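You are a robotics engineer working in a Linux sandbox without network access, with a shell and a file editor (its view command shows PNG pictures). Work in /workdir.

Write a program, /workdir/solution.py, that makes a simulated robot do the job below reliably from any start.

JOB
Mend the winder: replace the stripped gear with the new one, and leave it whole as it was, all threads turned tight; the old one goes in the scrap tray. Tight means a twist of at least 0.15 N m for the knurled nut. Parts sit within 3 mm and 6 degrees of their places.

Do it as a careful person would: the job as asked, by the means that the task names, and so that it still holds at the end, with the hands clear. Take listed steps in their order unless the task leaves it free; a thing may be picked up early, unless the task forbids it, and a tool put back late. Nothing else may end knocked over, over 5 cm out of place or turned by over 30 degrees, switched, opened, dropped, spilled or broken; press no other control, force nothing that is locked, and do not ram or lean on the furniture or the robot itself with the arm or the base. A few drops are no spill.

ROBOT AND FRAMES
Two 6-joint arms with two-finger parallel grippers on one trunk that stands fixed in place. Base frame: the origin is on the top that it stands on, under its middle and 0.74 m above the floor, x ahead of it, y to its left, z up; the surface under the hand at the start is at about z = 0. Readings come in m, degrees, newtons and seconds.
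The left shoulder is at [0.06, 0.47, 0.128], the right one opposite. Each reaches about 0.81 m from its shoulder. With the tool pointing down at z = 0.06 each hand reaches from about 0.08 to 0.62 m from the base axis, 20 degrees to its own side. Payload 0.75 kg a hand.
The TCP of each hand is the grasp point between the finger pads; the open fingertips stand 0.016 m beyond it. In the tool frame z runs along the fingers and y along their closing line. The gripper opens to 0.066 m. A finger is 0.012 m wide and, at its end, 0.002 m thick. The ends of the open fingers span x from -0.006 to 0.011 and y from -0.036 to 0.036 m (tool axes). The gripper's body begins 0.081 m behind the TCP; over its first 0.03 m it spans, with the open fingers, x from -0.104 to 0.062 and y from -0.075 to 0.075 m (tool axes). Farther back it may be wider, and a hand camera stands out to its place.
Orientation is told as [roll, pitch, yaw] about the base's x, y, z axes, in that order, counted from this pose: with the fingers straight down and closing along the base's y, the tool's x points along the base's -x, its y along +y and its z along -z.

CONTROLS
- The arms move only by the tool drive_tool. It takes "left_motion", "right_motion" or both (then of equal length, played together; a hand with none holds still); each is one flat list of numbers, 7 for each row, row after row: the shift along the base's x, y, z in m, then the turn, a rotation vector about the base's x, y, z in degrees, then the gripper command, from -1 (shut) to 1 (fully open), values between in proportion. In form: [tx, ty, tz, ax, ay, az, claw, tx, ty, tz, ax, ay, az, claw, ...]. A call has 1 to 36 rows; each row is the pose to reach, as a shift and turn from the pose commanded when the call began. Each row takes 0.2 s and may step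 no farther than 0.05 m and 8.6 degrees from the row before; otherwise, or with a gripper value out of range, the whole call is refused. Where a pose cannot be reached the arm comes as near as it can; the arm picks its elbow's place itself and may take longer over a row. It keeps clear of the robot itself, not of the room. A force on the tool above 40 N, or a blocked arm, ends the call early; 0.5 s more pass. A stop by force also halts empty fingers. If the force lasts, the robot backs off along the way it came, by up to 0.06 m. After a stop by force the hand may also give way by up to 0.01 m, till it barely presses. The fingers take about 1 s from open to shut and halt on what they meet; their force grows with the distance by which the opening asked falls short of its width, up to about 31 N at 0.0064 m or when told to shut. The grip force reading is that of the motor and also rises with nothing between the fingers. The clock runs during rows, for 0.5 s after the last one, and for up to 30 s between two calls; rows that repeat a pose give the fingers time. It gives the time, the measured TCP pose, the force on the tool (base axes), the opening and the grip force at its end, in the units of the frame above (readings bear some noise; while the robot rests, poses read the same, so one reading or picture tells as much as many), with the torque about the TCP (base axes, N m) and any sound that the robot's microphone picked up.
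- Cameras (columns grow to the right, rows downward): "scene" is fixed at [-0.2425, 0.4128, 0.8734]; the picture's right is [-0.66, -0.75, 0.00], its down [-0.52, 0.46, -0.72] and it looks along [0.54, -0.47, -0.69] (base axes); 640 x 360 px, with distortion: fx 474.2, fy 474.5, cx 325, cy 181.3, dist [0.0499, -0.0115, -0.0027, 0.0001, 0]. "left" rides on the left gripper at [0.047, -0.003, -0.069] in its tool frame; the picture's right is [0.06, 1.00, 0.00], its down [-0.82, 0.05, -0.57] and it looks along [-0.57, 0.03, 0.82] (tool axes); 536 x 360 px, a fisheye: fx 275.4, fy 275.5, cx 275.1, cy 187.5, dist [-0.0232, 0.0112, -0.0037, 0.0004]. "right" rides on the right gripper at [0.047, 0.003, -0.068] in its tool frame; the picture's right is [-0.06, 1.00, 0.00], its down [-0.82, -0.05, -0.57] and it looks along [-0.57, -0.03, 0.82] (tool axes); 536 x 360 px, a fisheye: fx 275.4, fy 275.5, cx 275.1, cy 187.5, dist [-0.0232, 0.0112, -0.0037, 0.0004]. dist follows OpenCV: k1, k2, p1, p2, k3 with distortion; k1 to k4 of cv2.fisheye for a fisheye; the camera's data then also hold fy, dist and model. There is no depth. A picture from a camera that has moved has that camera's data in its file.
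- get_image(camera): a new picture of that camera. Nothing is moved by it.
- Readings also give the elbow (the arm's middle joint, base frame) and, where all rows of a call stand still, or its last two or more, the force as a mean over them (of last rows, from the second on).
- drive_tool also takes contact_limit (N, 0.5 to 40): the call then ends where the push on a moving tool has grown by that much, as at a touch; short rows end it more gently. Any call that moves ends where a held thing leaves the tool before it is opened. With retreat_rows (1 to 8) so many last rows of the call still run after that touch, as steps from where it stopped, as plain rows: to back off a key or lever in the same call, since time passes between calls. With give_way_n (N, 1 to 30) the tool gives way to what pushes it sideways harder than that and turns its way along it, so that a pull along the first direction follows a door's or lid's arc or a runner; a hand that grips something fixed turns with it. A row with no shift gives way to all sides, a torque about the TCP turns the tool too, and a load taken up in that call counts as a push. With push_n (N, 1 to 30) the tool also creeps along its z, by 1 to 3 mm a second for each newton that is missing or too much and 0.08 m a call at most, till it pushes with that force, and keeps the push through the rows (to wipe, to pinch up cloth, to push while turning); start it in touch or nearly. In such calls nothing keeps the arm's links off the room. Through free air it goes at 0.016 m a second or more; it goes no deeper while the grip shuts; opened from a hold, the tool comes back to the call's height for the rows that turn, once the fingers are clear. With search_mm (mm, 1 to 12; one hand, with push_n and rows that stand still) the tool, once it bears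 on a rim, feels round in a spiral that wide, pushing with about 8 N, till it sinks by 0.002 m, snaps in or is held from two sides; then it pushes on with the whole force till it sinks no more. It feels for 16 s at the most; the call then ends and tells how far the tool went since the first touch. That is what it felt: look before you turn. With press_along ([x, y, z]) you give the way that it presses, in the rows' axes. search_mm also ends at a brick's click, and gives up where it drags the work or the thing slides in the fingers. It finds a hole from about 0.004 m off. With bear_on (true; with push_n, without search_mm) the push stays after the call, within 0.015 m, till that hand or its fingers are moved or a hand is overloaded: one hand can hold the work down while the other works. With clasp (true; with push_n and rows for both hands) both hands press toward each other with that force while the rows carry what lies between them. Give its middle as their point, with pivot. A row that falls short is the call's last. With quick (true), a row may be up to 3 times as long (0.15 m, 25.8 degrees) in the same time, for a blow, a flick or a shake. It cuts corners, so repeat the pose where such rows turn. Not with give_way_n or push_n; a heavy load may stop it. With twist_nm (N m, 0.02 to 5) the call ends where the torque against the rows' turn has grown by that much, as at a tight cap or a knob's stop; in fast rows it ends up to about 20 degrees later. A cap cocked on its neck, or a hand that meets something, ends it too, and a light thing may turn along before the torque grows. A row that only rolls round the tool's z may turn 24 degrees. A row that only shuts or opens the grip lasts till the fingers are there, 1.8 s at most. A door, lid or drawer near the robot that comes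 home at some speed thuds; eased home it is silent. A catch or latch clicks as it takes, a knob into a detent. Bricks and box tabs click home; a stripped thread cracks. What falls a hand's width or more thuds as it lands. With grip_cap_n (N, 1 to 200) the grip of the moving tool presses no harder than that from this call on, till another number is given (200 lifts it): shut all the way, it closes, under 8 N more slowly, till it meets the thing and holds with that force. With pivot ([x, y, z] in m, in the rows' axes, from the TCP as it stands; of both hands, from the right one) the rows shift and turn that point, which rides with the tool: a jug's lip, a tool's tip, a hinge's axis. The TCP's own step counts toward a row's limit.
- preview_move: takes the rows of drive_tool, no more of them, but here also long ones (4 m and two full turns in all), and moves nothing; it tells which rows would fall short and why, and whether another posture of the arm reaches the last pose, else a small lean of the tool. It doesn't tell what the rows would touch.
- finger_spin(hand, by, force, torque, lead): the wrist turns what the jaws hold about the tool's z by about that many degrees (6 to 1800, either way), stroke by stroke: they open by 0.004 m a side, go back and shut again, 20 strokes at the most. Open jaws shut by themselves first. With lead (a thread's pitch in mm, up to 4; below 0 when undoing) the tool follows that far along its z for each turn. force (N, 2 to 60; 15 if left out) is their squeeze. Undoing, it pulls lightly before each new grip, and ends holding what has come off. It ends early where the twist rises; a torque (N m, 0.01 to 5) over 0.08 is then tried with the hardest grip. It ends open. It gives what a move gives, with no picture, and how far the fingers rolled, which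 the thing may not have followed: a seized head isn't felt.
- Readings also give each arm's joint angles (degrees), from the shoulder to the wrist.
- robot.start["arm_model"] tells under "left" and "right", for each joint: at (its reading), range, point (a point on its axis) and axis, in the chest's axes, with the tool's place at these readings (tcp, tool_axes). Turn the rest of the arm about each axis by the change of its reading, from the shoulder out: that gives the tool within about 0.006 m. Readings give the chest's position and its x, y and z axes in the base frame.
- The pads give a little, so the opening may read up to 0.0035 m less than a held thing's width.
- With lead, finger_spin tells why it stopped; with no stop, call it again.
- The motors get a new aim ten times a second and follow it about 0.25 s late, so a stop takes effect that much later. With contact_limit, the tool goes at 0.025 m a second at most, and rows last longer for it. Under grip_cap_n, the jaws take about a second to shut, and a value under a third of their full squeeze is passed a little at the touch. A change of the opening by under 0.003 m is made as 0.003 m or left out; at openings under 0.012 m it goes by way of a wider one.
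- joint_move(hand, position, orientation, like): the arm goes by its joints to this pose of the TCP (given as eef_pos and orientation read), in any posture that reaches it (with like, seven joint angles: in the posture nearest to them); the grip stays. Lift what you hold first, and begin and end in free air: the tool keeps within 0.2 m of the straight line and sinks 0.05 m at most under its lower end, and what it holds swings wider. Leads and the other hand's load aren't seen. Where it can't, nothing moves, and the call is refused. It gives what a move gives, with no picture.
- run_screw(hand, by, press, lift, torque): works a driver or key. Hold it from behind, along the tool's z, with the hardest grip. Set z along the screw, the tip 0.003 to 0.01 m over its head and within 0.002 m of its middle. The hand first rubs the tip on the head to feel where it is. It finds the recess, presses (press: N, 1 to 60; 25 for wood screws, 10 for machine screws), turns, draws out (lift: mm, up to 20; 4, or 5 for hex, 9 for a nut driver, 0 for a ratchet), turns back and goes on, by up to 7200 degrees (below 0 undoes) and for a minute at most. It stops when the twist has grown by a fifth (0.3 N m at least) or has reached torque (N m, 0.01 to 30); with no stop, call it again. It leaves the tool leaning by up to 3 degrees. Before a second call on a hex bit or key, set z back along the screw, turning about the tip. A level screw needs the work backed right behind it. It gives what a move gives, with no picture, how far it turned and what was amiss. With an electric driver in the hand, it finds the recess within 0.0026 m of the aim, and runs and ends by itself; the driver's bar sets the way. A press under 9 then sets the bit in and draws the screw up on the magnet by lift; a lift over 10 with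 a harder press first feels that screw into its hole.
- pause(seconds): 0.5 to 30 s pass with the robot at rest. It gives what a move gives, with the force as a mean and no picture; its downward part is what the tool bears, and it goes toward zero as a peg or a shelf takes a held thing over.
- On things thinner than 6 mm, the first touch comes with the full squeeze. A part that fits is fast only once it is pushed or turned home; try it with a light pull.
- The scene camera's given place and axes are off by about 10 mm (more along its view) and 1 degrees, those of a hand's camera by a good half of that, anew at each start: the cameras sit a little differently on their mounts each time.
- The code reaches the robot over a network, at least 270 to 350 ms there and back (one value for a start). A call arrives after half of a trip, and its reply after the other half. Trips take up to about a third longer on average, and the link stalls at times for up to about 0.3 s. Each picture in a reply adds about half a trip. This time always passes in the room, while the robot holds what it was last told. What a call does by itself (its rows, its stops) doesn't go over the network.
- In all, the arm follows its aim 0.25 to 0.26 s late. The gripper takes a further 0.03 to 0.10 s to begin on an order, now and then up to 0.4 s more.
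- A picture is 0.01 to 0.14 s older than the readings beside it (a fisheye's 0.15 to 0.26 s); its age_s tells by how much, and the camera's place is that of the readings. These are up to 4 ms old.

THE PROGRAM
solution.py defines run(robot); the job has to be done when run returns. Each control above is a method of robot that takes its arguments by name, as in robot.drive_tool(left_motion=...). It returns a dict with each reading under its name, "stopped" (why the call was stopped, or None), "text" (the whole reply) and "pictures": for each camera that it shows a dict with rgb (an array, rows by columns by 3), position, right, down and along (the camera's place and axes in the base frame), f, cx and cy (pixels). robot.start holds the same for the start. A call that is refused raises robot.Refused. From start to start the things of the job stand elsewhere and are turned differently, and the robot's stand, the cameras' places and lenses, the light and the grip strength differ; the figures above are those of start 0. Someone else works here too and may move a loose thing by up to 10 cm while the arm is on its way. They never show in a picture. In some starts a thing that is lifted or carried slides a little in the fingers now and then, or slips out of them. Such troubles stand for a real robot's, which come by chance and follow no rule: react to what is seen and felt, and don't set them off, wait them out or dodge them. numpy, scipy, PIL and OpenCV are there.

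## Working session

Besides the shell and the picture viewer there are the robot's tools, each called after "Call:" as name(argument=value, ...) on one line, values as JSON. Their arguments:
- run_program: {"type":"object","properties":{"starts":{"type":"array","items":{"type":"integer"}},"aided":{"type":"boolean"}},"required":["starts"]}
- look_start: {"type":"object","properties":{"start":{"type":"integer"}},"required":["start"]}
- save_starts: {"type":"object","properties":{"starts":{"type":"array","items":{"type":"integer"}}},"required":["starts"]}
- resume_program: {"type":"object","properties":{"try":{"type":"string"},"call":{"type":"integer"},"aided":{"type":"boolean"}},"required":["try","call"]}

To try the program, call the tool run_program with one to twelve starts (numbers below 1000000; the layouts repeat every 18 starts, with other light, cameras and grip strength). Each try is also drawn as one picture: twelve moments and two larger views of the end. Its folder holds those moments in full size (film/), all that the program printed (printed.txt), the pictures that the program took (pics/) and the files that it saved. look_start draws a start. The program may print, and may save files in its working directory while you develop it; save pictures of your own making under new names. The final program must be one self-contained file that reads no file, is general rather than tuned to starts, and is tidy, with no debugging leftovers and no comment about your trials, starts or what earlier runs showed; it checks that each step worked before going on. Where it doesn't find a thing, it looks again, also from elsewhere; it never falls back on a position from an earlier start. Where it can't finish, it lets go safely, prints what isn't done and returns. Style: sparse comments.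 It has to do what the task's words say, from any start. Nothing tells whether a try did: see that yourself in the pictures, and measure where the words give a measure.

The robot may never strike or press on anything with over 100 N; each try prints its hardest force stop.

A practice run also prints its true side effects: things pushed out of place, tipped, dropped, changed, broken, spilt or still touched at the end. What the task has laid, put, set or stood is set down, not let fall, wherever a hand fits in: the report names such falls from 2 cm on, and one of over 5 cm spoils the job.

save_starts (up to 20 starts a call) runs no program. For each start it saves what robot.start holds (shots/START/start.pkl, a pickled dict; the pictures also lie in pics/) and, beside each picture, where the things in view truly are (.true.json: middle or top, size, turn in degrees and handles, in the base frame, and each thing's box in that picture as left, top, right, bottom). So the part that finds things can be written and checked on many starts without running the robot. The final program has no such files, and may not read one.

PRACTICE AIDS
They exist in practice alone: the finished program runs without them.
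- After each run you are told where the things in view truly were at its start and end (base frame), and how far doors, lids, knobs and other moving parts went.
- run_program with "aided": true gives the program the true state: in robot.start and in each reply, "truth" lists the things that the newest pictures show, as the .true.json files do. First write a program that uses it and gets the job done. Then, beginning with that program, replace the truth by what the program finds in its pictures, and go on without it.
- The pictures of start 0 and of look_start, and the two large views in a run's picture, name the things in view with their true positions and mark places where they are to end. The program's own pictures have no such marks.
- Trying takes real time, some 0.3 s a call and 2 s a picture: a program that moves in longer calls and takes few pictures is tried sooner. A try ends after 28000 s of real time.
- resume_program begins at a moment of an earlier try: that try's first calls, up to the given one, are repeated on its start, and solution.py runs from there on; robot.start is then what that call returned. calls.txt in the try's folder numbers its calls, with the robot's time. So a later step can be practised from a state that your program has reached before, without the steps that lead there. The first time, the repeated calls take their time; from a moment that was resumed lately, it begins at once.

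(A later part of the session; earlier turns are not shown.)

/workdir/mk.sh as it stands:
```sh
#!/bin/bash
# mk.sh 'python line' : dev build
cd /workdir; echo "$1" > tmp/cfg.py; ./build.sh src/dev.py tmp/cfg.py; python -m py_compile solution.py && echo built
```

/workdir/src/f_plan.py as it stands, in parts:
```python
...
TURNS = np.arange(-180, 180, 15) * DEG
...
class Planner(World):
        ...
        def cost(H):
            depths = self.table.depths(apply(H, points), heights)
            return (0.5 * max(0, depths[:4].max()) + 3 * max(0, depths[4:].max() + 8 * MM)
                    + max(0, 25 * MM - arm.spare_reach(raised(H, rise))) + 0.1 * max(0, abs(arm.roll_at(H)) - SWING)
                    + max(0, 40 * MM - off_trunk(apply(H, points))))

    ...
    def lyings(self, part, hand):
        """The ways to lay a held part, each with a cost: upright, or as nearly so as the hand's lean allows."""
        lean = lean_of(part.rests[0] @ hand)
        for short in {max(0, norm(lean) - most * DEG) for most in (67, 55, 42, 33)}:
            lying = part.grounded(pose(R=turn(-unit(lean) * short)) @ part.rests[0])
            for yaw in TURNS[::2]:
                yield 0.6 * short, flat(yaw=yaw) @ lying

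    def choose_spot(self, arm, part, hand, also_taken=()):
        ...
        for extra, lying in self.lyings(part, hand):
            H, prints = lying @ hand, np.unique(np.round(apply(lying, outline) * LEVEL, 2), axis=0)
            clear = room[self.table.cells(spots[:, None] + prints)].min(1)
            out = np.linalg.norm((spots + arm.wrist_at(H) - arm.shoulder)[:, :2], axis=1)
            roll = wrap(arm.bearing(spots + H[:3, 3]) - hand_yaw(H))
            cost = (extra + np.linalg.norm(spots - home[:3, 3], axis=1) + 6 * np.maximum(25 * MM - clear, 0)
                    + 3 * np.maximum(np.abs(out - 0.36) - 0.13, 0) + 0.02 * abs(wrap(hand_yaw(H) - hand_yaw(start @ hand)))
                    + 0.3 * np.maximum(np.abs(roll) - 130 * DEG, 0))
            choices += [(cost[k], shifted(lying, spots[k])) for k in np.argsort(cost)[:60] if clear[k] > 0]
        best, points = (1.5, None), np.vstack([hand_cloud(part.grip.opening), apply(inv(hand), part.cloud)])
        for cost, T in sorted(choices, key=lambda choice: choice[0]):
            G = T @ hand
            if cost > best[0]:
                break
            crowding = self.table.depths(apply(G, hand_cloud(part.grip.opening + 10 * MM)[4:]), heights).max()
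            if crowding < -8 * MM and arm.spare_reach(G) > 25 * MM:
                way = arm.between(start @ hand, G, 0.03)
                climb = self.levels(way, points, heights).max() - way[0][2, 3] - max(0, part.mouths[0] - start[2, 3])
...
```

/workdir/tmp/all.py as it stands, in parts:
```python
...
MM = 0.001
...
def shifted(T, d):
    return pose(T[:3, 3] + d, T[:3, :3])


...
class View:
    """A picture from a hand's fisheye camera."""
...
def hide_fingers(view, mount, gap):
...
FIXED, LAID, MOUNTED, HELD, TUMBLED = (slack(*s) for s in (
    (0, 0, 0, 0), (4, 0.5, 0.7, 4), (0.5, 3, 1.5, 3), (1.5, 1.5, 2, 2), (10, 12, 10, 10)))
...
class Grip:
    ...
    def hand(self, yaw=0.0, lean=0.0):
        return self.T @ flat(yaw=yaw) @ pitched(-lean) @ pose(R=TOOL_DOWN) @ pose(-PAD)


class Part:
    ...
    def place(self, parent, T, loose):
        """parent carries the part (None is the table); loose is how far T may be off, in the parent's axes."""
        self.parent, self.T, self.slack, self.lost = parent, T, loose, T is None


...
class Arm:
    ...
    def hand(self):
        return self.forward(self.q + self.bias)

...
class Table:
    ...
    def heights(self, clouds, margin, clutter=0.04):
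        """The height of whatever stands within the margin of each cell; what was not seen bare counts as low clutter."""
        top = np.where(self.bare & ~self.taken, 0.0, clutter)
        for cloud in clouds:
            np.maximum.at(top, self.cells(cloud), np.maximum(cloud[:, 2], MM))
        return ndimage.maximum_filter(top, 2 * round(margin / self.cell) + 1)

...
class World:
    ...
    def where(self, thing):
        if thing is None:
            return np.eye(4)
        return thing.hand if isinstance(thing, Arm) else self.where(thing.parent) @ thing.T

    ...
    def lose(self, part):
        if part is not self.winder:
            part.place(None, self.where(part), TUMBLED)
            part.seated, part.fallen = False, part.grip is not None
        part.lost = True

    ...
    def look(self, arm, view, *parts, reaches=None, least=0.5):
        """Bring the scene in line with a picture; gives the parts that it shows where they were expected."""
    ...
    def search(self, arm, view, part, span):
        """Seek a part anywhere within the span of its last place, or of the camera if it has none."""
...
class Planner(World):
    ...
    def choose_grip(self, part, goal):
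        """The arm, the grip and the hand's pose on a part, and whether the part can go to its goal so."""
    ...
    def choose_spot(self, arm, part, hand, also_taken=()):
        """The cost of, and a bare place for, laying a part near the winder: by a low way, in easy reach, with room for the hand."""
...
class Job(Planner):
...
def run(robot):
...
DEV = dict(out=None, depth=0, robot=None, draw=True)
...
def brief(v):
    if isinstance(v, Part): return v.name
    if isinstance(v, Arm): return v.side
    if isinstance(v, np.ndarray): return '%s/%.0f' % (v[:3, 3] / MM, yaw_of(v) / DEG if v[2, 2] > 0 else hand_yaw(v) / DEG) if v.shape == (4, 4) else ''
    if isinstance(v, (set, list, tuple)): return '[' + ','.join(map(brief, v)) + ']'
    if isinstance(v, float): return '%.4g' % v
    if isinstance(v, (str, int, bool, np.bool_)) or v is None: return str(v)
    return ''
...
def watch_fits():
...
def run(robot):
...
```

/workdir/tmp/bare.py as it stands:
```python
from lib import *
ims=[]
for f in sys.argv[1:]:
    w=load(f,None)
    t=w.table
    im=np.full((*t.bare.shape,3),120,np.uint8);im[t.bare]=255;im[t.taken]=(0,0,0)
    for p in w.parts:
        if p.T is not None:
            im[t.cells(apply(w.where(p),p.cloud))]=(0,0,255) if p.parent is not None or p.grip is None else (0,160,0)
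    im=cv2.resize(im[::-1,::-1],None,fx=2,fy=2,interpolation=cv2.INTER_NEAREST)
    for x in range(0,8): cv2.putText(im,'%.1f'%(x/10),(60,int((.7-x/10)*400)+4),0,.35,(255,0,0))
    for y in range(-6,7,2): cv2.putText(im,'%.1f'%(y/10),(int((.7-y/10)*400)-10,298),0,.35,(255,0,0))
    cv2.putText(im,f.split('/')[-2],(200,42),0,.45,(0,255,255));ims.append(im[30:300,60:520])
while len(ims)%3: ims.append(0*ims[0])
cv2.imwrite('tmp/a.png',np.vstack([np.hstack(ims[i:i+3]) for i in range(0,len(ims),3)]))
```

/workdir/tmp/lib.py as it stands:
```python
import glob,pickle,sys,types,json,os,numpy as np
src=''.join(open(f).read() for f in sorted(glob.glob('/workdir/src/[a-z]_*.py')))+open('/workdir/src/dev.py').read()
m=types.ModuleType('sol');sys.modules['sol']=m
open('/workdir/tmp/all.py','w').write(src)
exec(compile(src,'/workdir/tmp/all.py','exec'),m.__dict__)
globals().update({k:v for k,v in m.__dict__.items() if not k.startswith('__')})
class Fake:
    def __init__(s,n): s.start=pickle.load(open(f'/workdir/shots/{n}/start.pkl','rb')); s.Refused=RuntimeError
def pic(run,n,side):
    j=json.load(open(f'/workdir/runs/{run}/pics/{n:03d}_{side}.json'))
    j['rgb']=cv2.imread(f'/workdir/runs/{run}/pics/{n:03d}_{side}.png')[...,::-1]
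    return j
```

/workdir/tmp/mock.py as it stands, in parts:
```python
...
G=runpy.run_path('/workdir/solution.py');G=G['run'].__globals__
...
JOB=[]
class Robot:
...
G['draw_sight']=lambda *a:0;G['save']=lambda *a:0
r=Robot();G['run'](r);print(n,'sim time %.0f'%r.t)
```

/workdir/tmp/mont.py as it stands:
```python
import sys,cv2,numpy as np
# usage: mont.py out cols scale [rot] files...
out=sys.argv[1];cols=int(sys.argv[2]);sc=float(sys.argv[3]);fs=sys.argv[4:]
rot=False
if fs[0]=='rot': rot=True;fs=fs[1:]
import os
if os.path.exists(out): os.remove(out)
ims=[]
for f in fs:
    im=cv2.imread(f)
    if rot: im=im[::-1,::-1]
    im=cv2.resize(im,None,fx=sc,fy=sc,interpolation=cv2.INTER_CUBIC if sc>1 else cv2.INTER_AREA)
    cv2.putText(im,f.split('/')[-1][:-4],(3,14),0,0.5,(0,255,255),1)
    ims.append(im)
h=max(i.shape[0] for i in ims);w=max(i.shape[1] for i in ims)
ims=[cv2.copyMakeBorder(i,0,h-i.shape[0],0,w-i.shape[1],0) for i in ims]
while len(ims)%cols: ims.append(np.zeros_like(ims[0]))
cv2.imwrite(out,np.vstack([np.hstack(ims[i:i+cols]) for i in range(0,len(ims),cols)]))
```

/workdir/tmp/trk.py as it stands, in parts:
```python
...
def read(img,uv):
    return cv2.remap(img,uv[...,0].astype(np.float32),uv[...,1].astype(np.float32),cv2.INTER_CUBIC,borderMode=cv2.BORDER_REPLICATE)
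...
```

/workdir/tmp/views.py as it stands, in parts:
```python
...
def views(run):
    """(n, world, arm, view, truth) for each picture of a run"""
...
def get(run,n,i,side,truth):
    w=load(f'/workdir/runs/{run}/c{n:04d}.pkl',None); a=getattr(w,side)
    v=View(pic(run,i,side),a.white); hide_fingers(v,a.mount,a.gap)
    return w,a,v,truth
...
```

View /workdir/tmp/a.png

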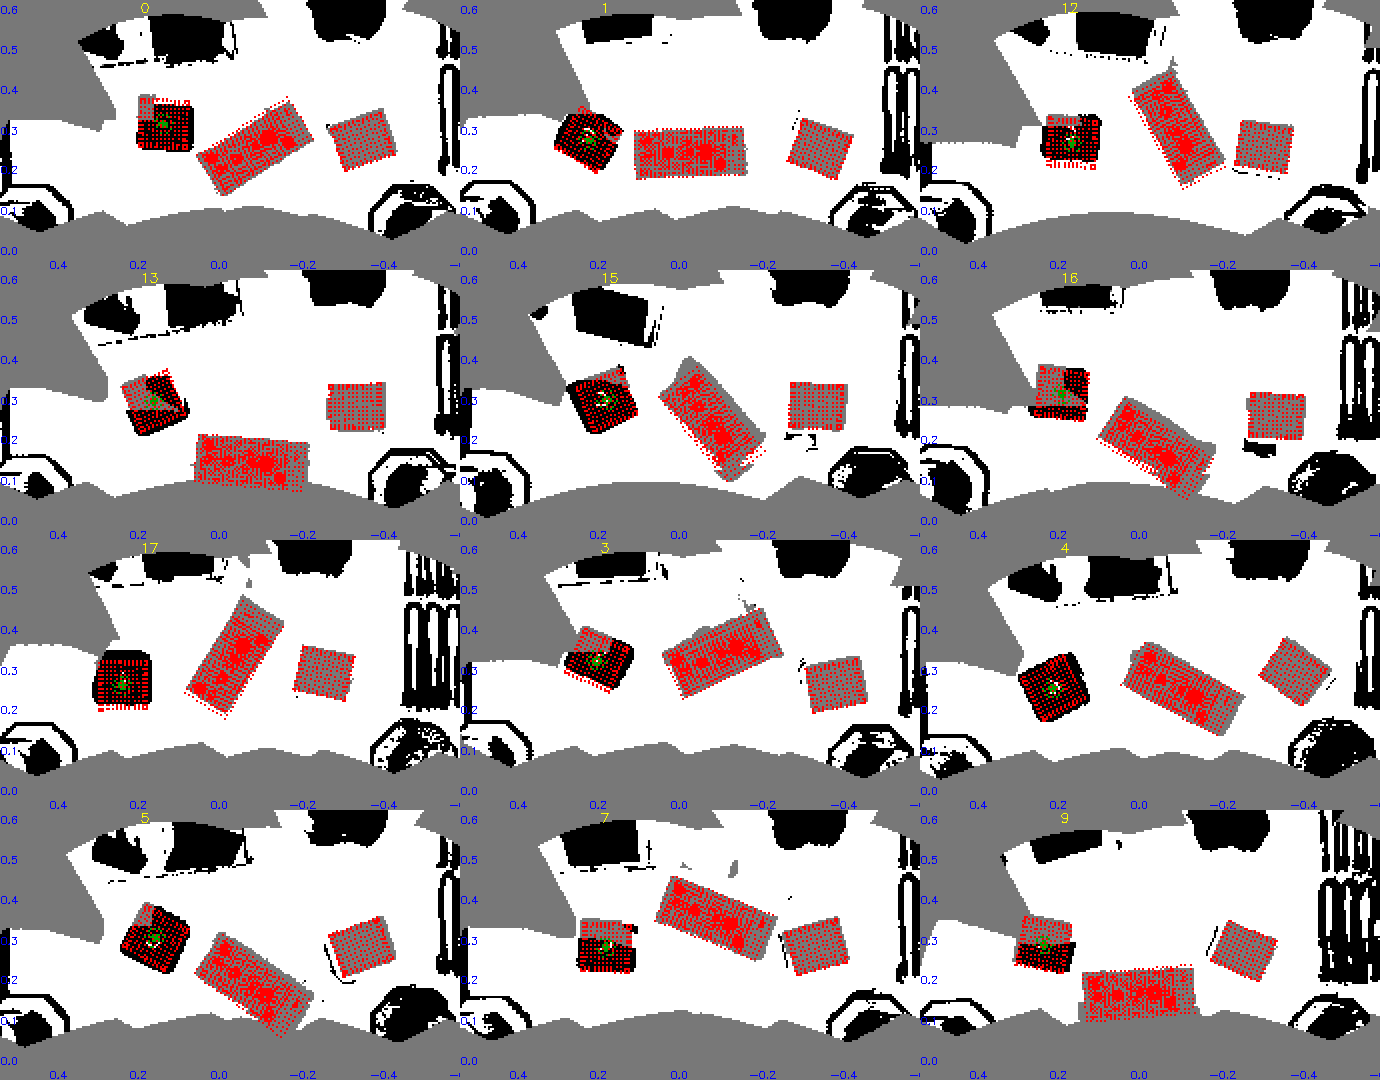

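```bash
cd /workdir && python - <<'E'
s=open('tmp/mock.py').read()
s=s.replace("""r=Robot();G['run'](r)""","""r=Robot()
state=f'/workdir/tmp/state/{n}/step01.pkl'
if os.path.exists(state):
    job=G['load'](state,r);JOB[:]=[job];G['RESUME'],G['FIRST']=state,1
    for a in job.arms:
        b=r.arms[a.side];b.q,b.aim,r.C[a.side]=a.q,a.aim,a.command.copy()
    ld=G['load']
    def load(f,robot):
        JOB[:]=[ld(f,robot)];return JOB[0]
    G['load']=load
G['run'](r)""")
open('tmp/mock.py','w').write(s)
E
cat > tmp/mockall.sh <<'E'
cd /workdir; ./mk.sh pass
ls tmp/state | xargs -P2 -I{} sh -c 'python tmp/mock.py {} 2>&1 | tail -3 | tr "\n" " " | cut -c1-200; echo' | grep .
for n in $(ls tmp/state); do grep -c LIMIT tmp/mock/$n/dev.txt | grep -v '^0'; echo -n "$n: "; grep -h "choose_grip" tmp/mock/$n/dev.txt | sed -E 's/.*choose_grip ([a-z ]+) (None|\[).*-> \[([a-z])[a-z]+,.*,(True|False)\] lean ([0-9]+).*/\3\5\4/' | sed 's/0True//; s/True//; s/0False/-/' | tr '\n' ',' ; tail -1 tmp/mock/$n/dev.txt; done
E
sh tmp/mockall.sh
```

```text
built
Stopped: there is no room to lay the cover. Not done: take off the cover; lay the old gear in the scrap tray; fit the new gear; fit the cover; fit the crank nut; fit the cone nut; fit the crank; fit t
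The winder is mended. 1 sim time 634 
The winder is mended. 12 sim time 603 
The winder is mended. 13 sim time 612 
The winder is mended. 15 sim time 618 
The winder is mended. 16 sim time 623 
Stopped: there is no room to lay the cover. Not done: take off the cover; lay the old gear in the scrap tray; fit the new gear; fit the cover; fit the crank nut; fit the cone nut; fit the crank; fit t
The winder is mended. 3 sim time 616 
The winder is mended. 4 sim time 614 
The winder is mended. 7 sim time 632 
The winder is mended. 5 sim time 623 
The winder is mended. 9 sim time 623 
0: r-,r-,r-,l-,r-, 117   273  END cpu 3
1: r-,r-,r-,l-,r-,r,l,r,l,r,r,r, 307   634  END cpu 6
12: r-,r-,r-,r-,r-,r,r3,r,r,r,r,r, 298   603  END cpu 5
13: r-,r-,r-,r-,r-,r,r3,r,r,r,r,r, 299   612  END cpu 6
15: r-,r-,r-,r-,r-,r,l8,r,r,r,r,r, 303   618  END cpu 6
16: r-,r-,r-,r-,r-,r,l,r,r,r,r,r, 303   623  END cpu 6
17: r-,l-,r-,l-,r-, 121   303  END cpu 4
3: r-,r-,r-,r-,r-,r,l23,r,r,r,r,r, 302   616  END cpu 6
4: r-,r-,r-,r-,r-,r,l16,r,r,r,r,r, 301   614  END cpu 6
5: r-,r-,r-,r-,r-,r,l8,r,r,r,r,r, 302   623  END cpu 6
7: r-,r-,r-,l-,r-,r,l23,r,l,r,r,r, 310   632  END cpu 6
9: r-,r-,r-,l-,l-,r,l,l,l,r,r,r, 303   623  END cpu 6
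```

```bash
cd /workdir && export PYTHONPATH=$PYTHONPATH:tmp; for n in 0 17; do grep -h "choose_spot\|RAISED" tmp/mock/$n/dev.txt | cut -c1-170; echo; done; cat > /tmp/t.py <<'E'
from lib import *
for n in (0,17):
    w=load(f'/workdir/tmp/state/{n}/step01.pkl',None)
    part=w.cover;arm=w.right;hand=part.grip.hand()
    clouds = w.clouds(part, arm, w.cone,w.crank)
    crowded=w.table.heights(clouds, 10 * MM)
    room = ndimage.distance_transform_edt(crowded == 0) * w.table.cell
    im=cv2.resize((room*3000).clip(0,255).astype(np.uint8)[::-1,::-1],None,fx=2,fy=2,interpolation=cv2.INTER_NEAREST)
    cv2.imwrite(f'/tmp/r{n}.png',im)
    print(w.choose_spot(arm,part,hand))
E
python /tmp/t.py
```

```text
   0     0      choose_spot right cone [ 0.  0. 69.]/180 -> [0.152,[ 185. -220.    0.]/-60] tilt 0
   9    16    choose_spot right cover [ 9.9  0.  24. ]/90 -> [1.5,None] 
   9    16    choose_spot right cone [-0.1  0.  69. ]/-180 [] -> [0.152,[ 185. -220.    0.]/-60] tilt 0
  16    27      choose_spot left crank [ 0.  0. 19.]/180 -> [0.1978,[200.  125.    3.8]/0] tilt 19
  16    27      choose_spot right crank [ 0.  0. 19.]/180 -> [0.2967,[ 440.  -115.     3.8]/90] tilt 19
  24    39    choose_spot right cover [ 9.9  0.  24. ]/90 -> [1.5,None] 
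  24    39    choose_spot right crank [-0.  0. 19.]/-180 [] -> [0.2967,[ 440.  -115.     3.8]/90] tilt 19
  32    55      choose_spot right cone nut [ 0.  0. 20.]/-93 -> [0.2046,[ 395. -295.    0.]/-120] tilt 0
  58   134    choose_spot right cover [ 9.9  0.  24. ]/90 -> [1.5,None] 
  58   134    choose_spot right cone nut [ 0.  -0.2 18.8]/-86 [] -> [0.1877,[ 380. -280.    0.]/-120] tilt 0
  65   146      choose_spot left crank nut [ 0.  0. 20.]/-172 -> [0.1162,[170.  95.   0.]/-30] tilt 0
  65   146      choose_spot right crank nut [ 0.  0. 20.]/-32 -> [0.3064,[ 155. -115.    0.]/-120] tilt 0
  93   232    choose_spot right cover [ 9.9  0.  24. ]/90 -> [1.5,None] 
  93   232    choose_spot left crank nut [-0.3  0.2 18.9]/148 [] -> [0.1216,[185. 110.   0.]/-90] tilt 0
 100   243      choose_spot left cover [ 9.9  0.  24. ]/90 -> [1.5,None] 
 100   243      choose_spot right cover [ 9.9  0.  24. ]/90 -> [1.5,None] 
 109   259    choose_spot right cover [ 9.9  0.1 24. ]/90 [] -> [1.5,None] 
 109   259    RAISED in park there is no room to lay the cover
 112   263        choose_spot right cover [ 9.9  0.1 24. ]/90 [] -> [1.5,None] 
 112   263        RAISED in park there is no room to lay the cover
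 112   263      RAISED in free_hands there is no room to lay the cover

   0     0      choose_spot right cone [ 0.  0. 69.]/180 -> [0.178,[ 215. -115.    0.]/-60] tilt 0
   9    17    choose_spot right cover [ 9.9  0.  24. ]/90 -> [1.5,None] 
   9    17    choose_spot right cone [-0.1 -0.  69. ]/-180 [] -> [0.178,[ 215. -115.    0.]/-60] tilt 0
  16    28      choose_spot left crank [ 0.  0. 19.]/180 -> [0.1646,[365.   80.    3.8]/-120] tilt 19
  16    28      choose_spot right crank [ 0.  0. 19.]/180 -> [0.2963,[155.  -70.    3.8]/-90] tilt 19
  26    50    choose_spot right cover [ 9.9  0.  24. ]/90 -> [1.5,None] 
  26    50    choose_spot left crank [ 0. -0. 19.]/180 [] -> [0.1646,[365.   80.    3.8]/-120] tilt 19
  34    68      choose_spot right cone nut [ 0.  0. 20.]/-78 -> [0.1434,[ 440. -205.    0.]/0] tilt 0
  60   147    choose_spot right cover [ 9.9  0.  24. ]/90 -> [1.5,None] 
  60   147    choose_spot right cone nut [-0.1 -0.2 18.9]/-117 [] -> [0.1538,[ 440. -205.    0.]/30] tilt 0
  68   166      choose_spot left crank nut [ 0.  0. 20.]/168 -> [0.1072,[185.  95.   0.]/0] tilt 0
  68   166      choose_spot right crank nut [ 0.  0. 20.]/-58 -> [0.225,[140. -40.   0.]/90] tilt 0
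  95   249    choose_spot right cover [ 9.9  0.  24. ]/90 -> [1.5,None] 
  95   249    choose_spot left crank nut [-0.1  0.2 18.8]/127 [] -> [0.1248,[185.  95.   0.]/30] tilt 0
 103   268      choose_spot left cover [ 9.9  0.  24. ]/90 -> [1.5,None] 
 103   268      choose_spot right cover [ 9.9  0.  24. ]/90 -> [1.5,None] 
 113   289    choose_spot right cover [ 9.9  0.  24. ]/90 [] -> [1.5,None] 
 113   289    RAISED in park there is no room to lay the cover
 116   293        choose_spot right cover [ 9.9  0.  24. ]/90 [] -> [1.5,None] 
 116   293        RAISED in park there is no room to lay the cover
 116   293      RAISED in free_hands there is no room to lay the cover

(1.5, None)
(1.5, None)
```

```bash
cd /workdir && python - <<'E'
s=open('src/f_plan.py').read()
s=s.replace("""            choices += [(cost[k], shifted(lying, spots[k])) for k in np.argsort(cost)[:60] if clear[k] > 0]
""","""            choices += [(cost[k], shifted(lying, spots[k])) for k in np.flatnonzero(clear > 0)]
""")
s=s.replace("""            for yaw in TURNS[::2]:
                yield""","""            for yaw in TURNS[::1 if part.period else 2]:
                yield""")
open('src/f_plan.py','w').write(s)
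E
sh tmp/mockall.sh;  export PYTHONPATH=$PYTHONPATH:tmp; python tmp/bare.py 2>/dev/null; for n in $(ls tmp/state); do echo -n "$n: "; grep -h "choose_spot.*\[.*\] -> " tmp/mock/$n/dev.txt | grep '\] -> ' | grep -E '(\[\]|\[\]) ->' | sed -E 's/.*choose_spot (.)[a-z]* ([a-z ]+) \[.*-> \[([0-9.]{4})[0-9]*,\[ *([-0-9]+)\. +([-0-9]+)\..*\]\/([-0-9]+).*/\1 \2 \3 (\4,\5,\6);/' | tr '\n' ' '; echo; done
```

```text
built
The winder is mended. 1 sim time 634 
The winder is mended. 0 sim time 646 
The winder is mended. 12 sim time 609 
The winder is mended. 13 sim time 613 
The winder is mended. 15 sim time 620 
The winder is mended. 16 sim time 623 
The winder is mended. 17 sim time 633 
The winder is mended. 3 sim time 616 
The winder is mended. 4 sim time 616 
The winder is mended. 5 sim time 623 
The winder is mended. 7 sim time 630 
The winder is mended. 9 sim time 622 
0: r-,r-,r-,l-,r-,r,l16,r,l,r,r,r, 310   646  END cpu 9
1: r-,r-,r-,l-,r-,r,l,r,l,r,r,r, 307   634  END cpu 8
12: r-,r-,r-,r-,r-,r,r3,r,r,r,r,r, 298   609  END cpu 7
13: r-,r-,r-,r-,r-,r,r3,r,r,r,r,r, 299   613  END cpu 8
15: r-,r-,r-,r-,r-,r,l8,r,r,r,r,r, 302   620  END cpu 8
16: r-,r-,r-,r-,r-,r,l,r,r,r,r,r, 303   623  END cpu 8
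17: r-,r-,r-,r-,r-,r,l8,r,r,r,r,r, 303   633  END cpu 8
3: r-,r-,r-,r-,r-,r,l23,r,r,r,r,r, 302   616  END cpu 8
4: r-,r-,r-,r-,r-,r,l16,r,r,r,r,r, 302   616  END cpu 8
5: r-,r-,r-,r-,r-,r,l8,r,r,r,r,r, 302   623  END cpu 8
7: r-,r-,r-,l-,r-,r,l23,r,l,r,r,r, 309   630  END cpu 8
9: r-,r-,r-,l-,l-,r,l,l,l,r,r,r, 303   622  END cpu 7
0: r cone 0.15 (185,-220,-60); r crank 0.30 (365,5,105); r cone nut 0.25 (155,-115,-60); l crank nut 0.12 (185,110,-90); r cover 0.40 (455,-220,-105); 
1: r cone 0.23 (155,-220,-90); r crank 0.38 (410,-280,-150); r cone nut 0.15 (155,-85,-120); l crank nut 0.11 (365,95,-120); r cover 0.26 (395,-100,-90); 
12: r cone 0.14 (170,-10,-150); r crank 0.28 (365,-340,-165); r cone nut 0.13 (125,-160,-180); r crank nut 0.34 (440,-385,-90); r cover 0.25 (470,-190,-150); 
13: r cone 0.28 (395,-220,-90); r crank 0.30 (230,-205,165); r cone nut 0.27 (140,-280,-150); r crank nut 0.31 (395,-115,-150); r cover 0.21 (290,-55,-90); 
15: r cone 0.20 (155,5,-180); r crank 0.29 (290,-205,135); r cone nut 0.28 (350,-160,-30); r crank nut 0.33 (410,-340,-90); r cover 0.33 (455,-190,-90); 
16: r cone 0.31 (260,-220,-120); r crank 0.31 (365,-250,-135); r cone nut 0.34 (125,-250,150); r crank nut 0.35 (455,-145,-60); r cover 0.27 (365,-70,-120); 
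17: r cone 0.19 (440,-220,-30); r crank 0.37 (425,-295,75); r cone nut 0.17 (305,-145,-180); r crank nut 0.25 (155,20,60); r cover 0.34 (170,-160,-90); 
3: r cone 0.24 (395,-310,-60); r crank 0.25 (200,-10,0); r cone nut 0.15 (275,-235,-90); r crank nut 0.33 (215,50,150); r cover 0.32 (185,-160,-90); 
4: r cone 0.16 (155,-10,-90); r crank 0.29 (320,-220,105); r cone nut 0.16 (125,-130,-180); r crank nut 0.25 (335,-160,-180); r cover 0.31 (425,-160,-90); 
5: r cone 0.30 (425,-250,-120); r crank 0.39 (410,-355,-165); r cone nut 0.42 (230,-235,-60); r crank nut 0.31 (455,-145,-180); r cover 0.32 (350,-115,-120); 
7: r cone 0.15 (455,-205,-120); r crank 0.28 (200,-220,-45); r cone nut 0.27 (140,-250,-150); l crank nut 0.14 (410,110,-150); r cover 0.29 (215,-25,-105); 
9: r cone 0.30 (425,-130,-90); r crank 0.41 (395,-235,-180); r cone nut 0.16 (170,-205,-150); l crank nut 0.16 (275,125,-120); l cover 0.30 (380,80,-135); 
```

```bash
cd /workdir && cat > tmp/oldw.py <<'E'
from views import *
class Any:
    def __init__(s,*a): pass
def load_old(name):
    class Un(pickle.Unpickler):
        def persistent_load(s,p): return None
        def find_class(s,m,n): return type(n,(Any,),{}) if m=='sol' else super().find_class(m,n)
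    return Un(open(name,'rb')).load()
def get_old(run,n,i,side,truth):
    o=load_old(f'/workdir/runs/{run}/c{n:04d}.pkl');k=int(run.split('start')[1])
    w=Job(Fake(k));m={id(o.left):w.left,id(o.right):w.right}
    for p in o.parts: m[id(p)]=next(q for q in w.parts if q.name==p.name)
    for a in (o.left,o.right):
        for f in 'q bias mount gap white seen_at'.split(): setattr(m[id(a)],f,getattr(a,f))
    for p in o.parts:
        q=m[id(p)];q.place(m.get(id(p.parent)),p.T,p.slack)
    w.doubt=o.doubt;a=getattr(w,side)
    v=View(pic(run,i,side),a.white);hide_fingers(v,a.mount,a.gap)
    return w,a,v,truth
class R0: n=0;clock=0;truth=None;winder=None
E
cat > /tmp/t.py <<'E'
from oldw import *
DEV['robot']=R0;DEV['out']=sys.stdout;watch_fits();os.chdir('/workdir/tmp')
V=views('014_start19')
for n in (172,178,180,185,187,189,191,195,199,204,213):
    w,a,v,truth=get_old(*V[n]);R0.n=n;R0.truth=truth
    g=w.old if n==172 else w.new
    w.look(a,v,g)
E
PYTHONPATH=$PYTHONPATH:tmp python /tmp/t.py | cut -c1-170; python tmp/mont.py tmp/a.png 3 0.5 tmp/s0172.jpg tmp/s0180.jpg tmp/s0187.jpg tmp/s0189.jpg tmp/s0195.jpg tmp/s0204.jpg
```

```text
 172     0    teeth 0.038 [-1.2 -0. ] 1.3
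 172     0  look right old gear -> [old gear]  / old gear 0.80
                      old gear: true [325.3 -20.8  17. ] yaw -65 tilt 0 | err [ 0.5  0.2 -0.6] yaw -0.5 tilt 0.2
 178     0    teeth 0.092 [-2.6  4.6] -6.3
 178     0  look left new gear -> [winder,new gear] winder 0.73 / new gear 0.83
                      new gear: true [-232.8   84.7   17. ] yaw -40 tilt 0 | err [-1.7  3.1 -1.4] yaw -0.7 tilt 0.2
 180     0    teeth 0.071 [-1.   2.2] 7.8
 180     0  look left new gear -> [new gear]  / new gear 0.72
                      new gear: true [-231.7   85.5   17. ] yaw -40 tilt 0 | err [-3.   3.2 -1.5] yaw -0.9 tilt 0.2
 185     0    teeth 0.080 [-4.5  1.9] 5.5
 185     0  look left new gear -> [new gear]  / new gear 0.73
                      new gear: true [-234.5   81.    17. ] yaw -34 tilt 0 | err [-2.7  3.7  0.1] yaw -1.3 tilt 2.1
 187     0    teeth 0.075 [-2.9 -0.1] -6.5
 187     0  look left new gear -> [new gear,winder] winder 0.93 / new gear 0.74
                      new gear: true [-234.7   80.    36. ] yaw -34 tilt 0 | err [-4.1  4.7  1.1] yaw -1.3 tilt 1.8
 189     0    teeth 0.073 [-0.1 -0.5] -1.1
 189     0  look left new gear -> [winder,new gear] winder 0.96 / new gear 0.72
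                      new gear: true [ 5.2 -5.  86. ] yaw -66 tilt 1 | err [ 0.5 -0.2 -1.6] yaw -0.4 tilt 0.8
 191     0    teeth 0.082 [-0.1 -0.5] -1.0
 191     0  look left new gear -> [winder,new gear] winder 0.88 / new gear 0.75
                      new gear: true [ 1.8 -1.3 61. ] yaw -65 tilt 1 | err [ 0.5 -0.6 -0.9] yaw -1.6 tilt 2.6
 195     0    teeth 0.080 [-0.1 -0.5] -0.9
 195     0  look left new gear -> [new gear,winder] winder 0.92 / new gear 0.75
                      new gear: true [ 1.2  0.8 60. ] yaw -65 tilt 1 | err [ 0.4  0.2 -1.5] yaw -1.5 tilt 1.6
 199     0    teeth 0.088 [-0.1 -0.5] -0.9
 199     0  look left new gear -> [winder,new gear] winder 0.88 / new gear 0.74
                      new gear: true [-0.  0. 60.] yaw -66 tilt 0 | err [ 1.1 -0.3 -1.1] yaw -0.7 tilt 1.3
 204     0    teeth 0.082 [-0.1 -0.1] -0.4
 204     0  look left new gear -> [winder,new gear] winder 0.88 / new gear 0.76
                      new gear: true [ 3.1  0.5 45. ] yaw -65 tilt 1 | err [-0.3 -0.3 -1.1] yaw -1.3 tilt 1.8
 213     0    teeth 0.072 [ 0.2 -0.6] -0.1
 213     0  look left new gear -> [new gear,winder] winder 0.83 / new gear 0.88
                      new gear: true [ 3.1  0.5 31. ] yaw -66 tilt 0 | err [ 1.2 -0.  -2.7] yaw 0.2 tilt 0.3
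```

View /workdir/tmp/a.png

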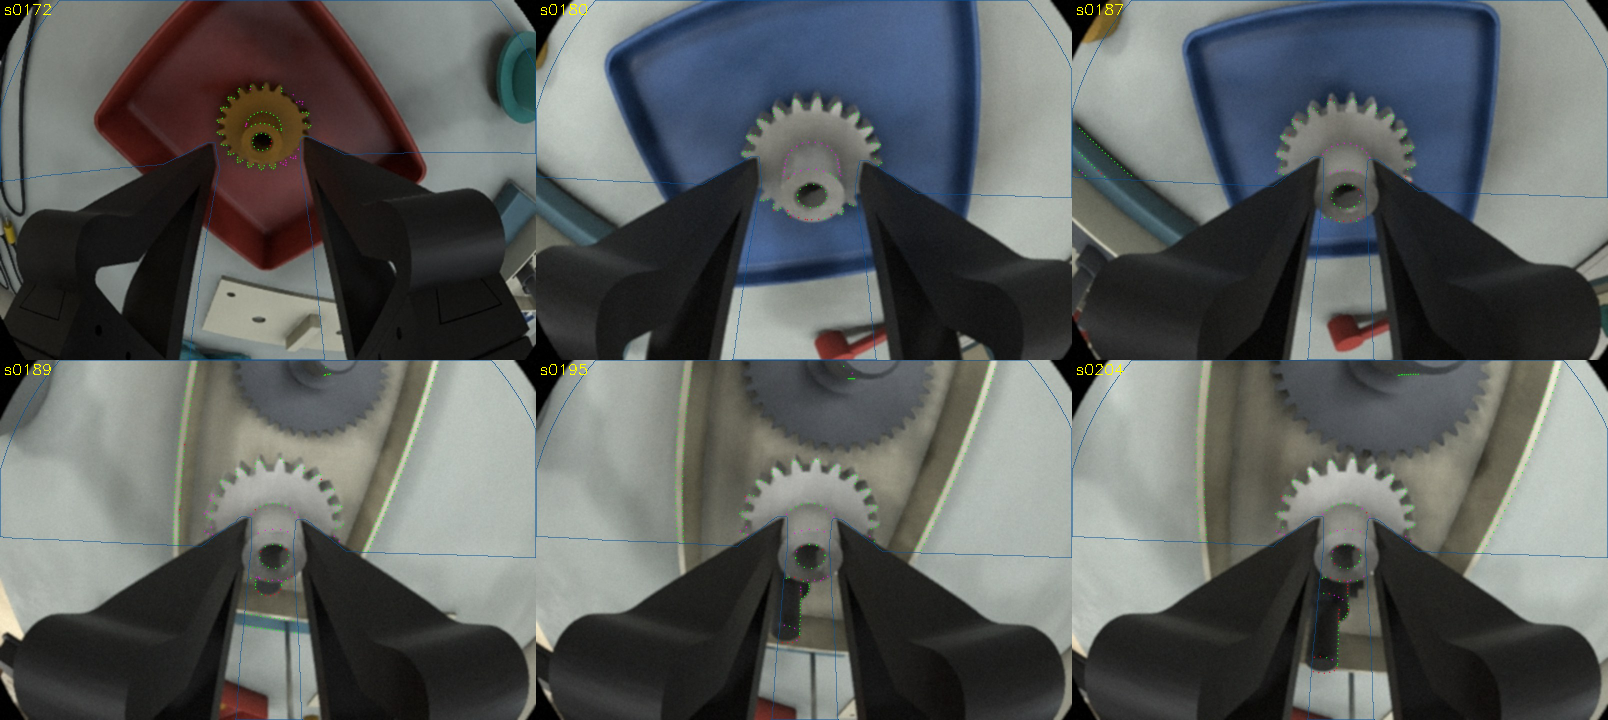

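```bash
cd /workdir && grep -n "picture\|RAISED\|=====" runs/014_start25/dev.txt | tail -42 | cut -c1-130 | awk '{$1="";print}' | cut -c1-90
```

```text
 203 430 RAISED in take the fingers missed the new gear
 205 433 picture left -> hand [275.7 184.7 61.1]/-53 lean 21.9 j7 0 Fz 1.2 gap 34.3
 207 436 picture left -> hand [273.2 183.6 29.8]/-54 lean 22.3 j7 1 Fz 1.1 gap 34.3
 212 443 picture left -> hand [269.7 183. 28. ]/-53 lean 21.8 j7 -1 Fz 4.4 gap 16.5
 214 446 picture left -> hand [270.5 183.3 47.3]/-53 lean 21.6 j7 -1 Fz -1.9 gap 16.5
 216 451 picture left -> hand [356. -98.3 111.6]/-71 lean 19.7 j7 9 Fz -0.8 gap 16.5
 218 454 picture left -> hand [357. -95.1 66.1]/-68 lean 22.4 j7 6 Fz 3.0 gap 16.5
 222 460 picture left -> hand [352.9 -91.7 68.5]/-72 lean 19.8 j7 10 Fz -1.1 gap 16.5
 224 462 picture left -> hand [353.4 -94.3 70.1]/-70 lean 20.7 j7 9 Fz -0.7 gap 16.5
 230 472 picture left -> hand [351.9 -93. 60.5]/-69 lean 23.1 j7 7 Fz 1.6 gap 16.5
 234 478 picture left -> hand [351.7 -92.6 57. ]/-72 lean 23.0 j7 11 Fz -0.1 gap 16.5
 238 484 picture left -> hand [350.8 -90.6 56.5]/-72 lean 22.3 j7 12 Fz 2.1 gap 16.5
 248 499 picture left -> hand [341.9 -93.6 76.3]/-72 lean 22.4 j7 9 Fz -1.2 gap 34.5
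 248 499 ===== 8 fit the cover
 252 510 picture right -> hand [210.5 -61.6 48.3]/-21 lean 0.5 j7 92 Fz 0.1 gap 28.8
 254 512 picture right -> hand [211.8 -64.3 23.9]/-21 lean 0.3 j7 92 Fz 0.4 gap 28.8
 259 520 picture right -> hand [212.3 -63.6 27.4]/-21 lean 0.5 j7 92 Fz -0.5 gap 11.2
 261 522 picture right -> hand [211.8 -65.4 46. ]/-21 lean 1.0 j7 92 Fz -2.5 gap 11.2
 262 526 RAISED in travel stopped in row 10 (right hand): the held thing left the tool; th
 262 526 RAISED in thread_on stopped in row 10 (right hand): the held thing left the tool;
 262 526 RAISED in put_on stopped in row 10 (right hand): the held thing left the tool; th
 264 529 picture right -> hand [323.7 -95.3 219.5]/55 lean 0.9 j7 2 Fz -1.3 gap 66.0
 266 535 picture right -> hand [285.1 -21. 53.6]/158 lean 0.8 j7 -93 Fz 3.6 gap 29.3
 268 538 picture right -> hand [275.5 -46.3 74. ]/173 lean 2.2 j7 -108 Fz 22.3 gap 29.4
 270 541 picture right -> hand [283.1 -20.1 37. ]/160 lean 2.0 j7 -94 Fz 5.6 gap 28.6
 272 544 picture right -> hand [268.4 -39.5 53.8]/168 lean 0.2 j7 -102 Fz 3.4 gap 29.3
 274 548 picture right -> hand [273.6 -12.9 51.7]/157 lean 0.4 j7 -91 Fz 0.7 gap 29.0
 276 551 picture right -> hand [270.5 -17.1 33.2]/158 lean 0.9 j7 -92 Fz 11.4 gap 29.3
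 279 556 picture right -> hand [274.5 -14.1 53.2]/157 lean 0.3 j7 -91 Fz 1.1 gap 29.0
 281 558 picture right -> hand [271. -18.5 33.4]/158 lean 0.6 j7 -92 Fz 11.7 gap 29.3
 284 563 picture right -> hand [274.2 -14.2 52.3]/157 lean 0.3 j7 -91 Fz 0.6 gap 29.0
 286 566 picture right -> hand [270.9 -19.9 33.2]/158 lean 0.2 j7 -91 Fz 13.7 gap 29.5
 290 574 RAISED in jaws stopped in row 1 (right hand): the force on the tool passed its li
 290 574 RAISED in take stopped in row 1 (right hand): the force on the tool passed its li
 293 577 picture right -> hand [271.4 -21. 54.5]/160 lean 0.2 j7 -93 Fz 0.7 gap 29.0
 295 580 picture right -> hand [272.2 -14.7 33.7]/157 lean 1.1 j7 -91 Fz 10.1 gap 29.0
 298 586 RAISED in settle stopped in row 5 (right hand): the force on the tool passed its 
 298 586 RAISED in approach stopped in row 5 (right hand): the force on the tool passed it
 298 586 RAISED in take stopped in row 5 (right hand): the force on the tool passed its li
 300 588 picture right -> hand [271.9 -13. 52. ]/158 lean 0.2 j7 -91 Fz 0.7 gap 29.0
 302 591 picture right -> hand [270. -16.9 33. ]/158 lean 0.7 j7 -91 Fz 7.6 gap 29.0
 307 601 RAISED in take the fingers missed the cover
```

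```bash
cd /workdir && cat > /tmp/t.py <<'E'
from oldw import *
import time
DEV['robot']=R0;DEV['out']=sys.stdout;watch_fits();os.chdir('/workdir/tmp')
V=views('014_start25')
for n in (264,):
    w,a,v,truth=get_old(*V[n]);R0.n=n;R0.truth=truth
    w.lose(w.cover);t=time.time()
    w.look(a,v);w.search(a,v,w.cover,0.2);print(time.time()-t)
    print(brief(w.choose_grip(w.cover,w.winder.T@w.cover.home)))
    T=w.where(w.cover)
w,a,v,truth=get_old(*V[266]);R0.n=266;R0.truth=truth
w.cover.place(None,T,TUMBLED);w.cover.fallen=True
w.look(a,v);w.search(a,v,w.cover,0.03)
E
PYTHONPATH=$PYTHONPATH:tmp python /tmp/t.py | cut -c1-170; python tmp/mont.py tmp/a.png 2 0.7 tmp/s0264.jpg tmp/s0266.jpg
```

```text
Traceback (most recent call last):
  File "/tmp/t.py", line 7, in <module>
    w.lose(w.cover);t=time.time()
    ~~~~~~^^^^^^^^^
  File "/workdir/tmp/all.py", line 1014, in lose
    part.place(None, self.where(part), TUMBLED)
                     ~~~~~~~~~~^^^^^^
  File "/workdir/tmp/all.py", line 1007, in where
    return thing.hand if isinstance(thing, Arm) else self.where(thing.parent) @ thing.T
                                                     ~~~~~~~~~~~~~~~~~~~~~~~~~^~~~~~~~~
ValueError: matmul: Input operand 1 does not have enough dimensions (has 0, gufunc core with signature (n?,k),(k,m?)->(n?,m?) requires 1)
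[ WARN:0@0.010] global loadsave.cpp:275 findDecoder imread_('tmp/s0264.jpg'): can't open/read file: check file path/integrity
Traceback (most recent call last):
  File "/workdir/tmp/mont.py", line 12, in <module>
    im=cv2.resize(im,None,fx=sc,fy=sc,interpolation=cv2.INTER_CUBIC if sc>1 else cv2.INTER_AREA)
cv2.error: OpenCV(4.12.0) /io/opencv/modules/imgproc/src/resize.cpp:4208: error: (-215:Assertion failed) !ssize.empty() in function 'resize'
```

View /workdir/tmp/a.png

```text
The path /workdir/tmp/a.png does not exist. Please provide a valid path.
```

```bash
cd /workdir && sed -i 's/    w.lose(w.cover);t=time.time()/    w.cover.place(None,flat(0.27,-0.05,0.05,np.radians(-112)),TUMBLED);w.lose(w.cover);t=time.time()/' /tmp/t.py
PYTHONPATH=$PYTHONPATH:tmp python /tmp/t.py | cut -c1-170; python tmp/mont.py tmp/a.png 2 0.7 tmp/s0264.jpg tmp/s0266.jpg
```

```text
 264     0  look right -> [] winder 0.41
                      winder: abs err [5.3 3.2] yaw 0.7 true [348. -94.] -113
 264     0  search right cover 0.2
 264     0    best [0. 0. 0.]/0 -> [[280.6 -28.3   0. ]/-112,0.7768] tilt 0
 264     0    best [ 0.   0.  12.5]/0 -> [[283.6 -36.3  12.5]/-110,0.7176] tilt 14
 264     0    best [ 0.   0.  12.5]/0 -> [[274.6 -42.6  12.5]/-112,0.8211] tilt 14
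 264     0    best [ 0.   0.  24.2]/0 -> [[281.9 -47.3  24.2]/-110,0.7264] tilt 28
 264     0    best [ 0.   0.  24.2]/0 -> [[264.9 -55.7  24.2]/-112,0.9447] tilt 28
 264     0    best [ 0.   0.  34.5]/0 -> [[284.7 -49.5  34.5]/-112,0.7284] tilt 42
 264     0    best [ 0.   0.  34.5]/0 -> [[268.2 -63.2  34.5]/-112,0.8436] tilt 42
 264     0    best [ 0.  0. 44.]/0 -> [[283.6 -63.8  44. ]/-110,0.6127] tilt 0
 264     0    best [ 0.   0.  65.8]/0 -> [[284.4 -79.   65.8]/-105,0.5392] tilt 25
 264     0    best [ 0.   0.  65.8]/0 -> [[274.7 -82.9  65.8]/-110,0.6833] tilt 25
 264     0    best [ 0.  0. 20.]/0 -> [[285.8 -32.8  20. ]/-107,0.7181] tilt 11
 264     0    best [ 0.  0. 20.]/0 -> [[278.3 -55.5  20. ]/-112,0.6941] tilt 11
 264     0    evidence [359.  -76.9  44. ]/-112 -> [,] 
 264     0    trial 0.41 [280.7 -28.    0.3]/-113 tilt 3
 264     0    evidence [280.6 -28.3   0. ]/-112 -> [,] 
 264     0    trial 0.54 [284.  -37.3  11.2]/-111 tilt 11
 264     0    evidence [284.  -37.3  11.2]/-111 -> [,] 
 264     0    trial 0.96 [269.2 -52.3  23.6]/-113 tilt 27
 264     0    evidence [269.2 -52.3  23.6]/-113 -> [,] 
 264     0    trial 0.19 [280.9 -47.8  23.1]/-117 tilt 31
 264     0    evidence [281.9 -47.3  24.2]/-110 -> [,] 
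 264     0    trial 0.97 [267.1 -55.1  25.1]/-112 tilt 27
 264     0    evidence [267.1 -55.1  25.1]/-112 -> [,] 
 264     0    trial 0.14 [283.4 -50.8  33.3]/-116 tilt 43
 264     0    evidence [284.7 -49.5  34.5]/-112 -> [,] 
 264     0    trial 0.75 [266.9 -66.3  39.3]/-113 tilt 31
 264     0    evidence [266.9 -66.3  39.3]/-113 -> [,] 
 264     0    trial 0.56 [285.6 -53.   45.6]/-104 tilt 22
 264     0    evidence [285.6 -53.   45.6]/-104 -> [,] 
 264     0    trial 0.64 [280.2 -60.2  43.9]/-107 tilt 22
 264     0    evidence [280.2 -60.2  43.9]/-107 -> [,] 
 264     0    trial 1.00 [271.4 -59.6  31.4]/-112 tilt 28
 264     0    evidence [271.4 -59.6  31.4]/-112 -> [,] 
 264     0    trial 0.68 [284.3 -32.5  21.1]/-104 tilt 21
 264     0    evidence [284.3 -32.5  21.1]/-104 -> [,] 
 264     0    trial 0.96 [270.5 -54.8  24.6]/-113 tilt 27
 264     0    evidence [270.5 -54.8  24.6]/-113 -> [,] 
 264     0    look right cover -> [winder,cover] winder 0.86 cover 1.00
                      cover: true [ -3.2 -94.8  34. ] yaw 0 tilt 28 | err [0.9 0.  0.6] yaw -0.0 tilt 27.6
 264     0   -> True true [ -3.2 -94.8  34. ] yaw 0 tilt 28 | err [0.9 0.  0.6] yaw -0.0 tilt 27.6
3.534515619277954
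[right,,[ 9.9  0.  24. ]/90,True]
 266     0  look right -> [winder] winder 1.00
                      winder: abs err [5.3 3.3] yaw 0.8 true [348. -94.] -113
 266     0  search right cover 0.03
 266     0    best [0. 0. 0.]/0 -> [[280.9 -68.2  -0. ]/-97,0.693] tilt 0
 266     0    best [ 0.   0.  12.5]/0 -> [[299.1 -39.4  12.5]/-95,0.7153] tilt 14
 266     0    best [ 0.   0.  12.5]/0 -> [[275.6 -33.6  12.5]/-117,0.7647] tilt 14
 266     0    best [ 0.   0.  24.2]/0 -> [[318.6 -48.7  24.2]/-102,0.5413] tilt 28
 266     0    best [ 0.   0.  24.2]/0 -> [[268.9 -48.3  24.2]/-115,0.7943] tilt 28
 266     0    best [ 0.   0.  34.5]/0 -> [[337.9 -82.2  34.5]/-102,0.3852] tilt 42
 266     0    best [ 0.   0.  34.5]/0 -> [[254.  -67.1  34.5]/-115,0.6668] tilt 42
 266     0    best [ 0.  0. 44.]/0 -> [[302.8 -78.7  44. ]/-112,0.3685] tilt 0
 266     0    best [ 0.   0.  65.8]/0 -> [[ 358.6 -101.    65.8]/-142,0.1677] tilt 25
 266     0    best [ 0.   0.  65.8]/0 -> [[ 290.3 -106.2   65.8]/-112,0.222] tilt 25
 266     0    best [ 0.  0. 20.]/0 -> [[299.3 -26.3  20. ]/-97,0.6412] tilt 11
 266     0    best [ 0.  0. 20.]/0 -> [[282.1 -64.8  20. ]/-125,0.631] tilt 11
 266     0    evidence [358.9 -76.8  44. ]/-112 -> [,] 
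 266     0    trial 0.43 [275.4 -68.5   7.8]/-107 tilt 7
 266     0    evidence [280.9 -68.2  -0. ]/-97 -> [,] 
 266     0    trial 0.19 [299.6 -41.5  10.6]/-82 tilt 4
 266     0    evidence [299.1 -39.4  12.5]/-95 -> [,] 
 266     0    trial 0.36 [275.3 -37.7  16.3]/-111 tilt 21
 266     0    evidence [275.6 -33.6  12.5]/-117 -> [,] 
 266     0    trial 0.69 [300.7 -32.1  33. ]/-95 tilt 21
 266     0    evidence [300.7 -32.1  33. ]/-95 -> [,] 
 266     0    trial 0.71 [283.5 -44.1  28.4]/-104 tilt 21
 266     0    evidence [283.5 -44.1  28.4]/-104 -> [,] 
 266     0    trial 0.23 [343.  -92.   24.6]/-116 tilt 45
 266     0    evidence [337.9 -82.2  34.5]/-102 -> [,] 
 266     0    trial 0.07 [245.6 -65.7  32.5]/-116 tilt 30
 266     0    evidence [254.  -67.1  34.5]/-115 -> [,] 
 266     0    trial 0.44 [301.  -80.5  42.2]/-112 tilt 4
 266     0    evidence [302.8 -78.7  44. ]/-112 -> [,] 
 266     0    trial 0.67 [299.  -29.5  31.2]/-95 tilt 22
 266     0    evidence [299.  -29.5  31.2]/-95 -> [,] 
 266     0    trial 0.46 [282.9 -67.   22. ]/-121 tilt 10
 266     0    evidence [282.1 -64.8  20. ]/-125 -> [,] 
 266     0    look right cover -> [cover,winder] winder 1.00 cover 0.63
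                      cover: true [ -3.2 -94.8  34. ] yaw 0 tilt 28 | err [-1.9  0.9  1.4] yaw 0.1 tilt 26.0
 266     0   -> True true [ -3.2 -94.8  34. ] yaw 0 tilt 28 | err [-1.9  0.9  1.4] yaw 0.1 tilt 26.0
```

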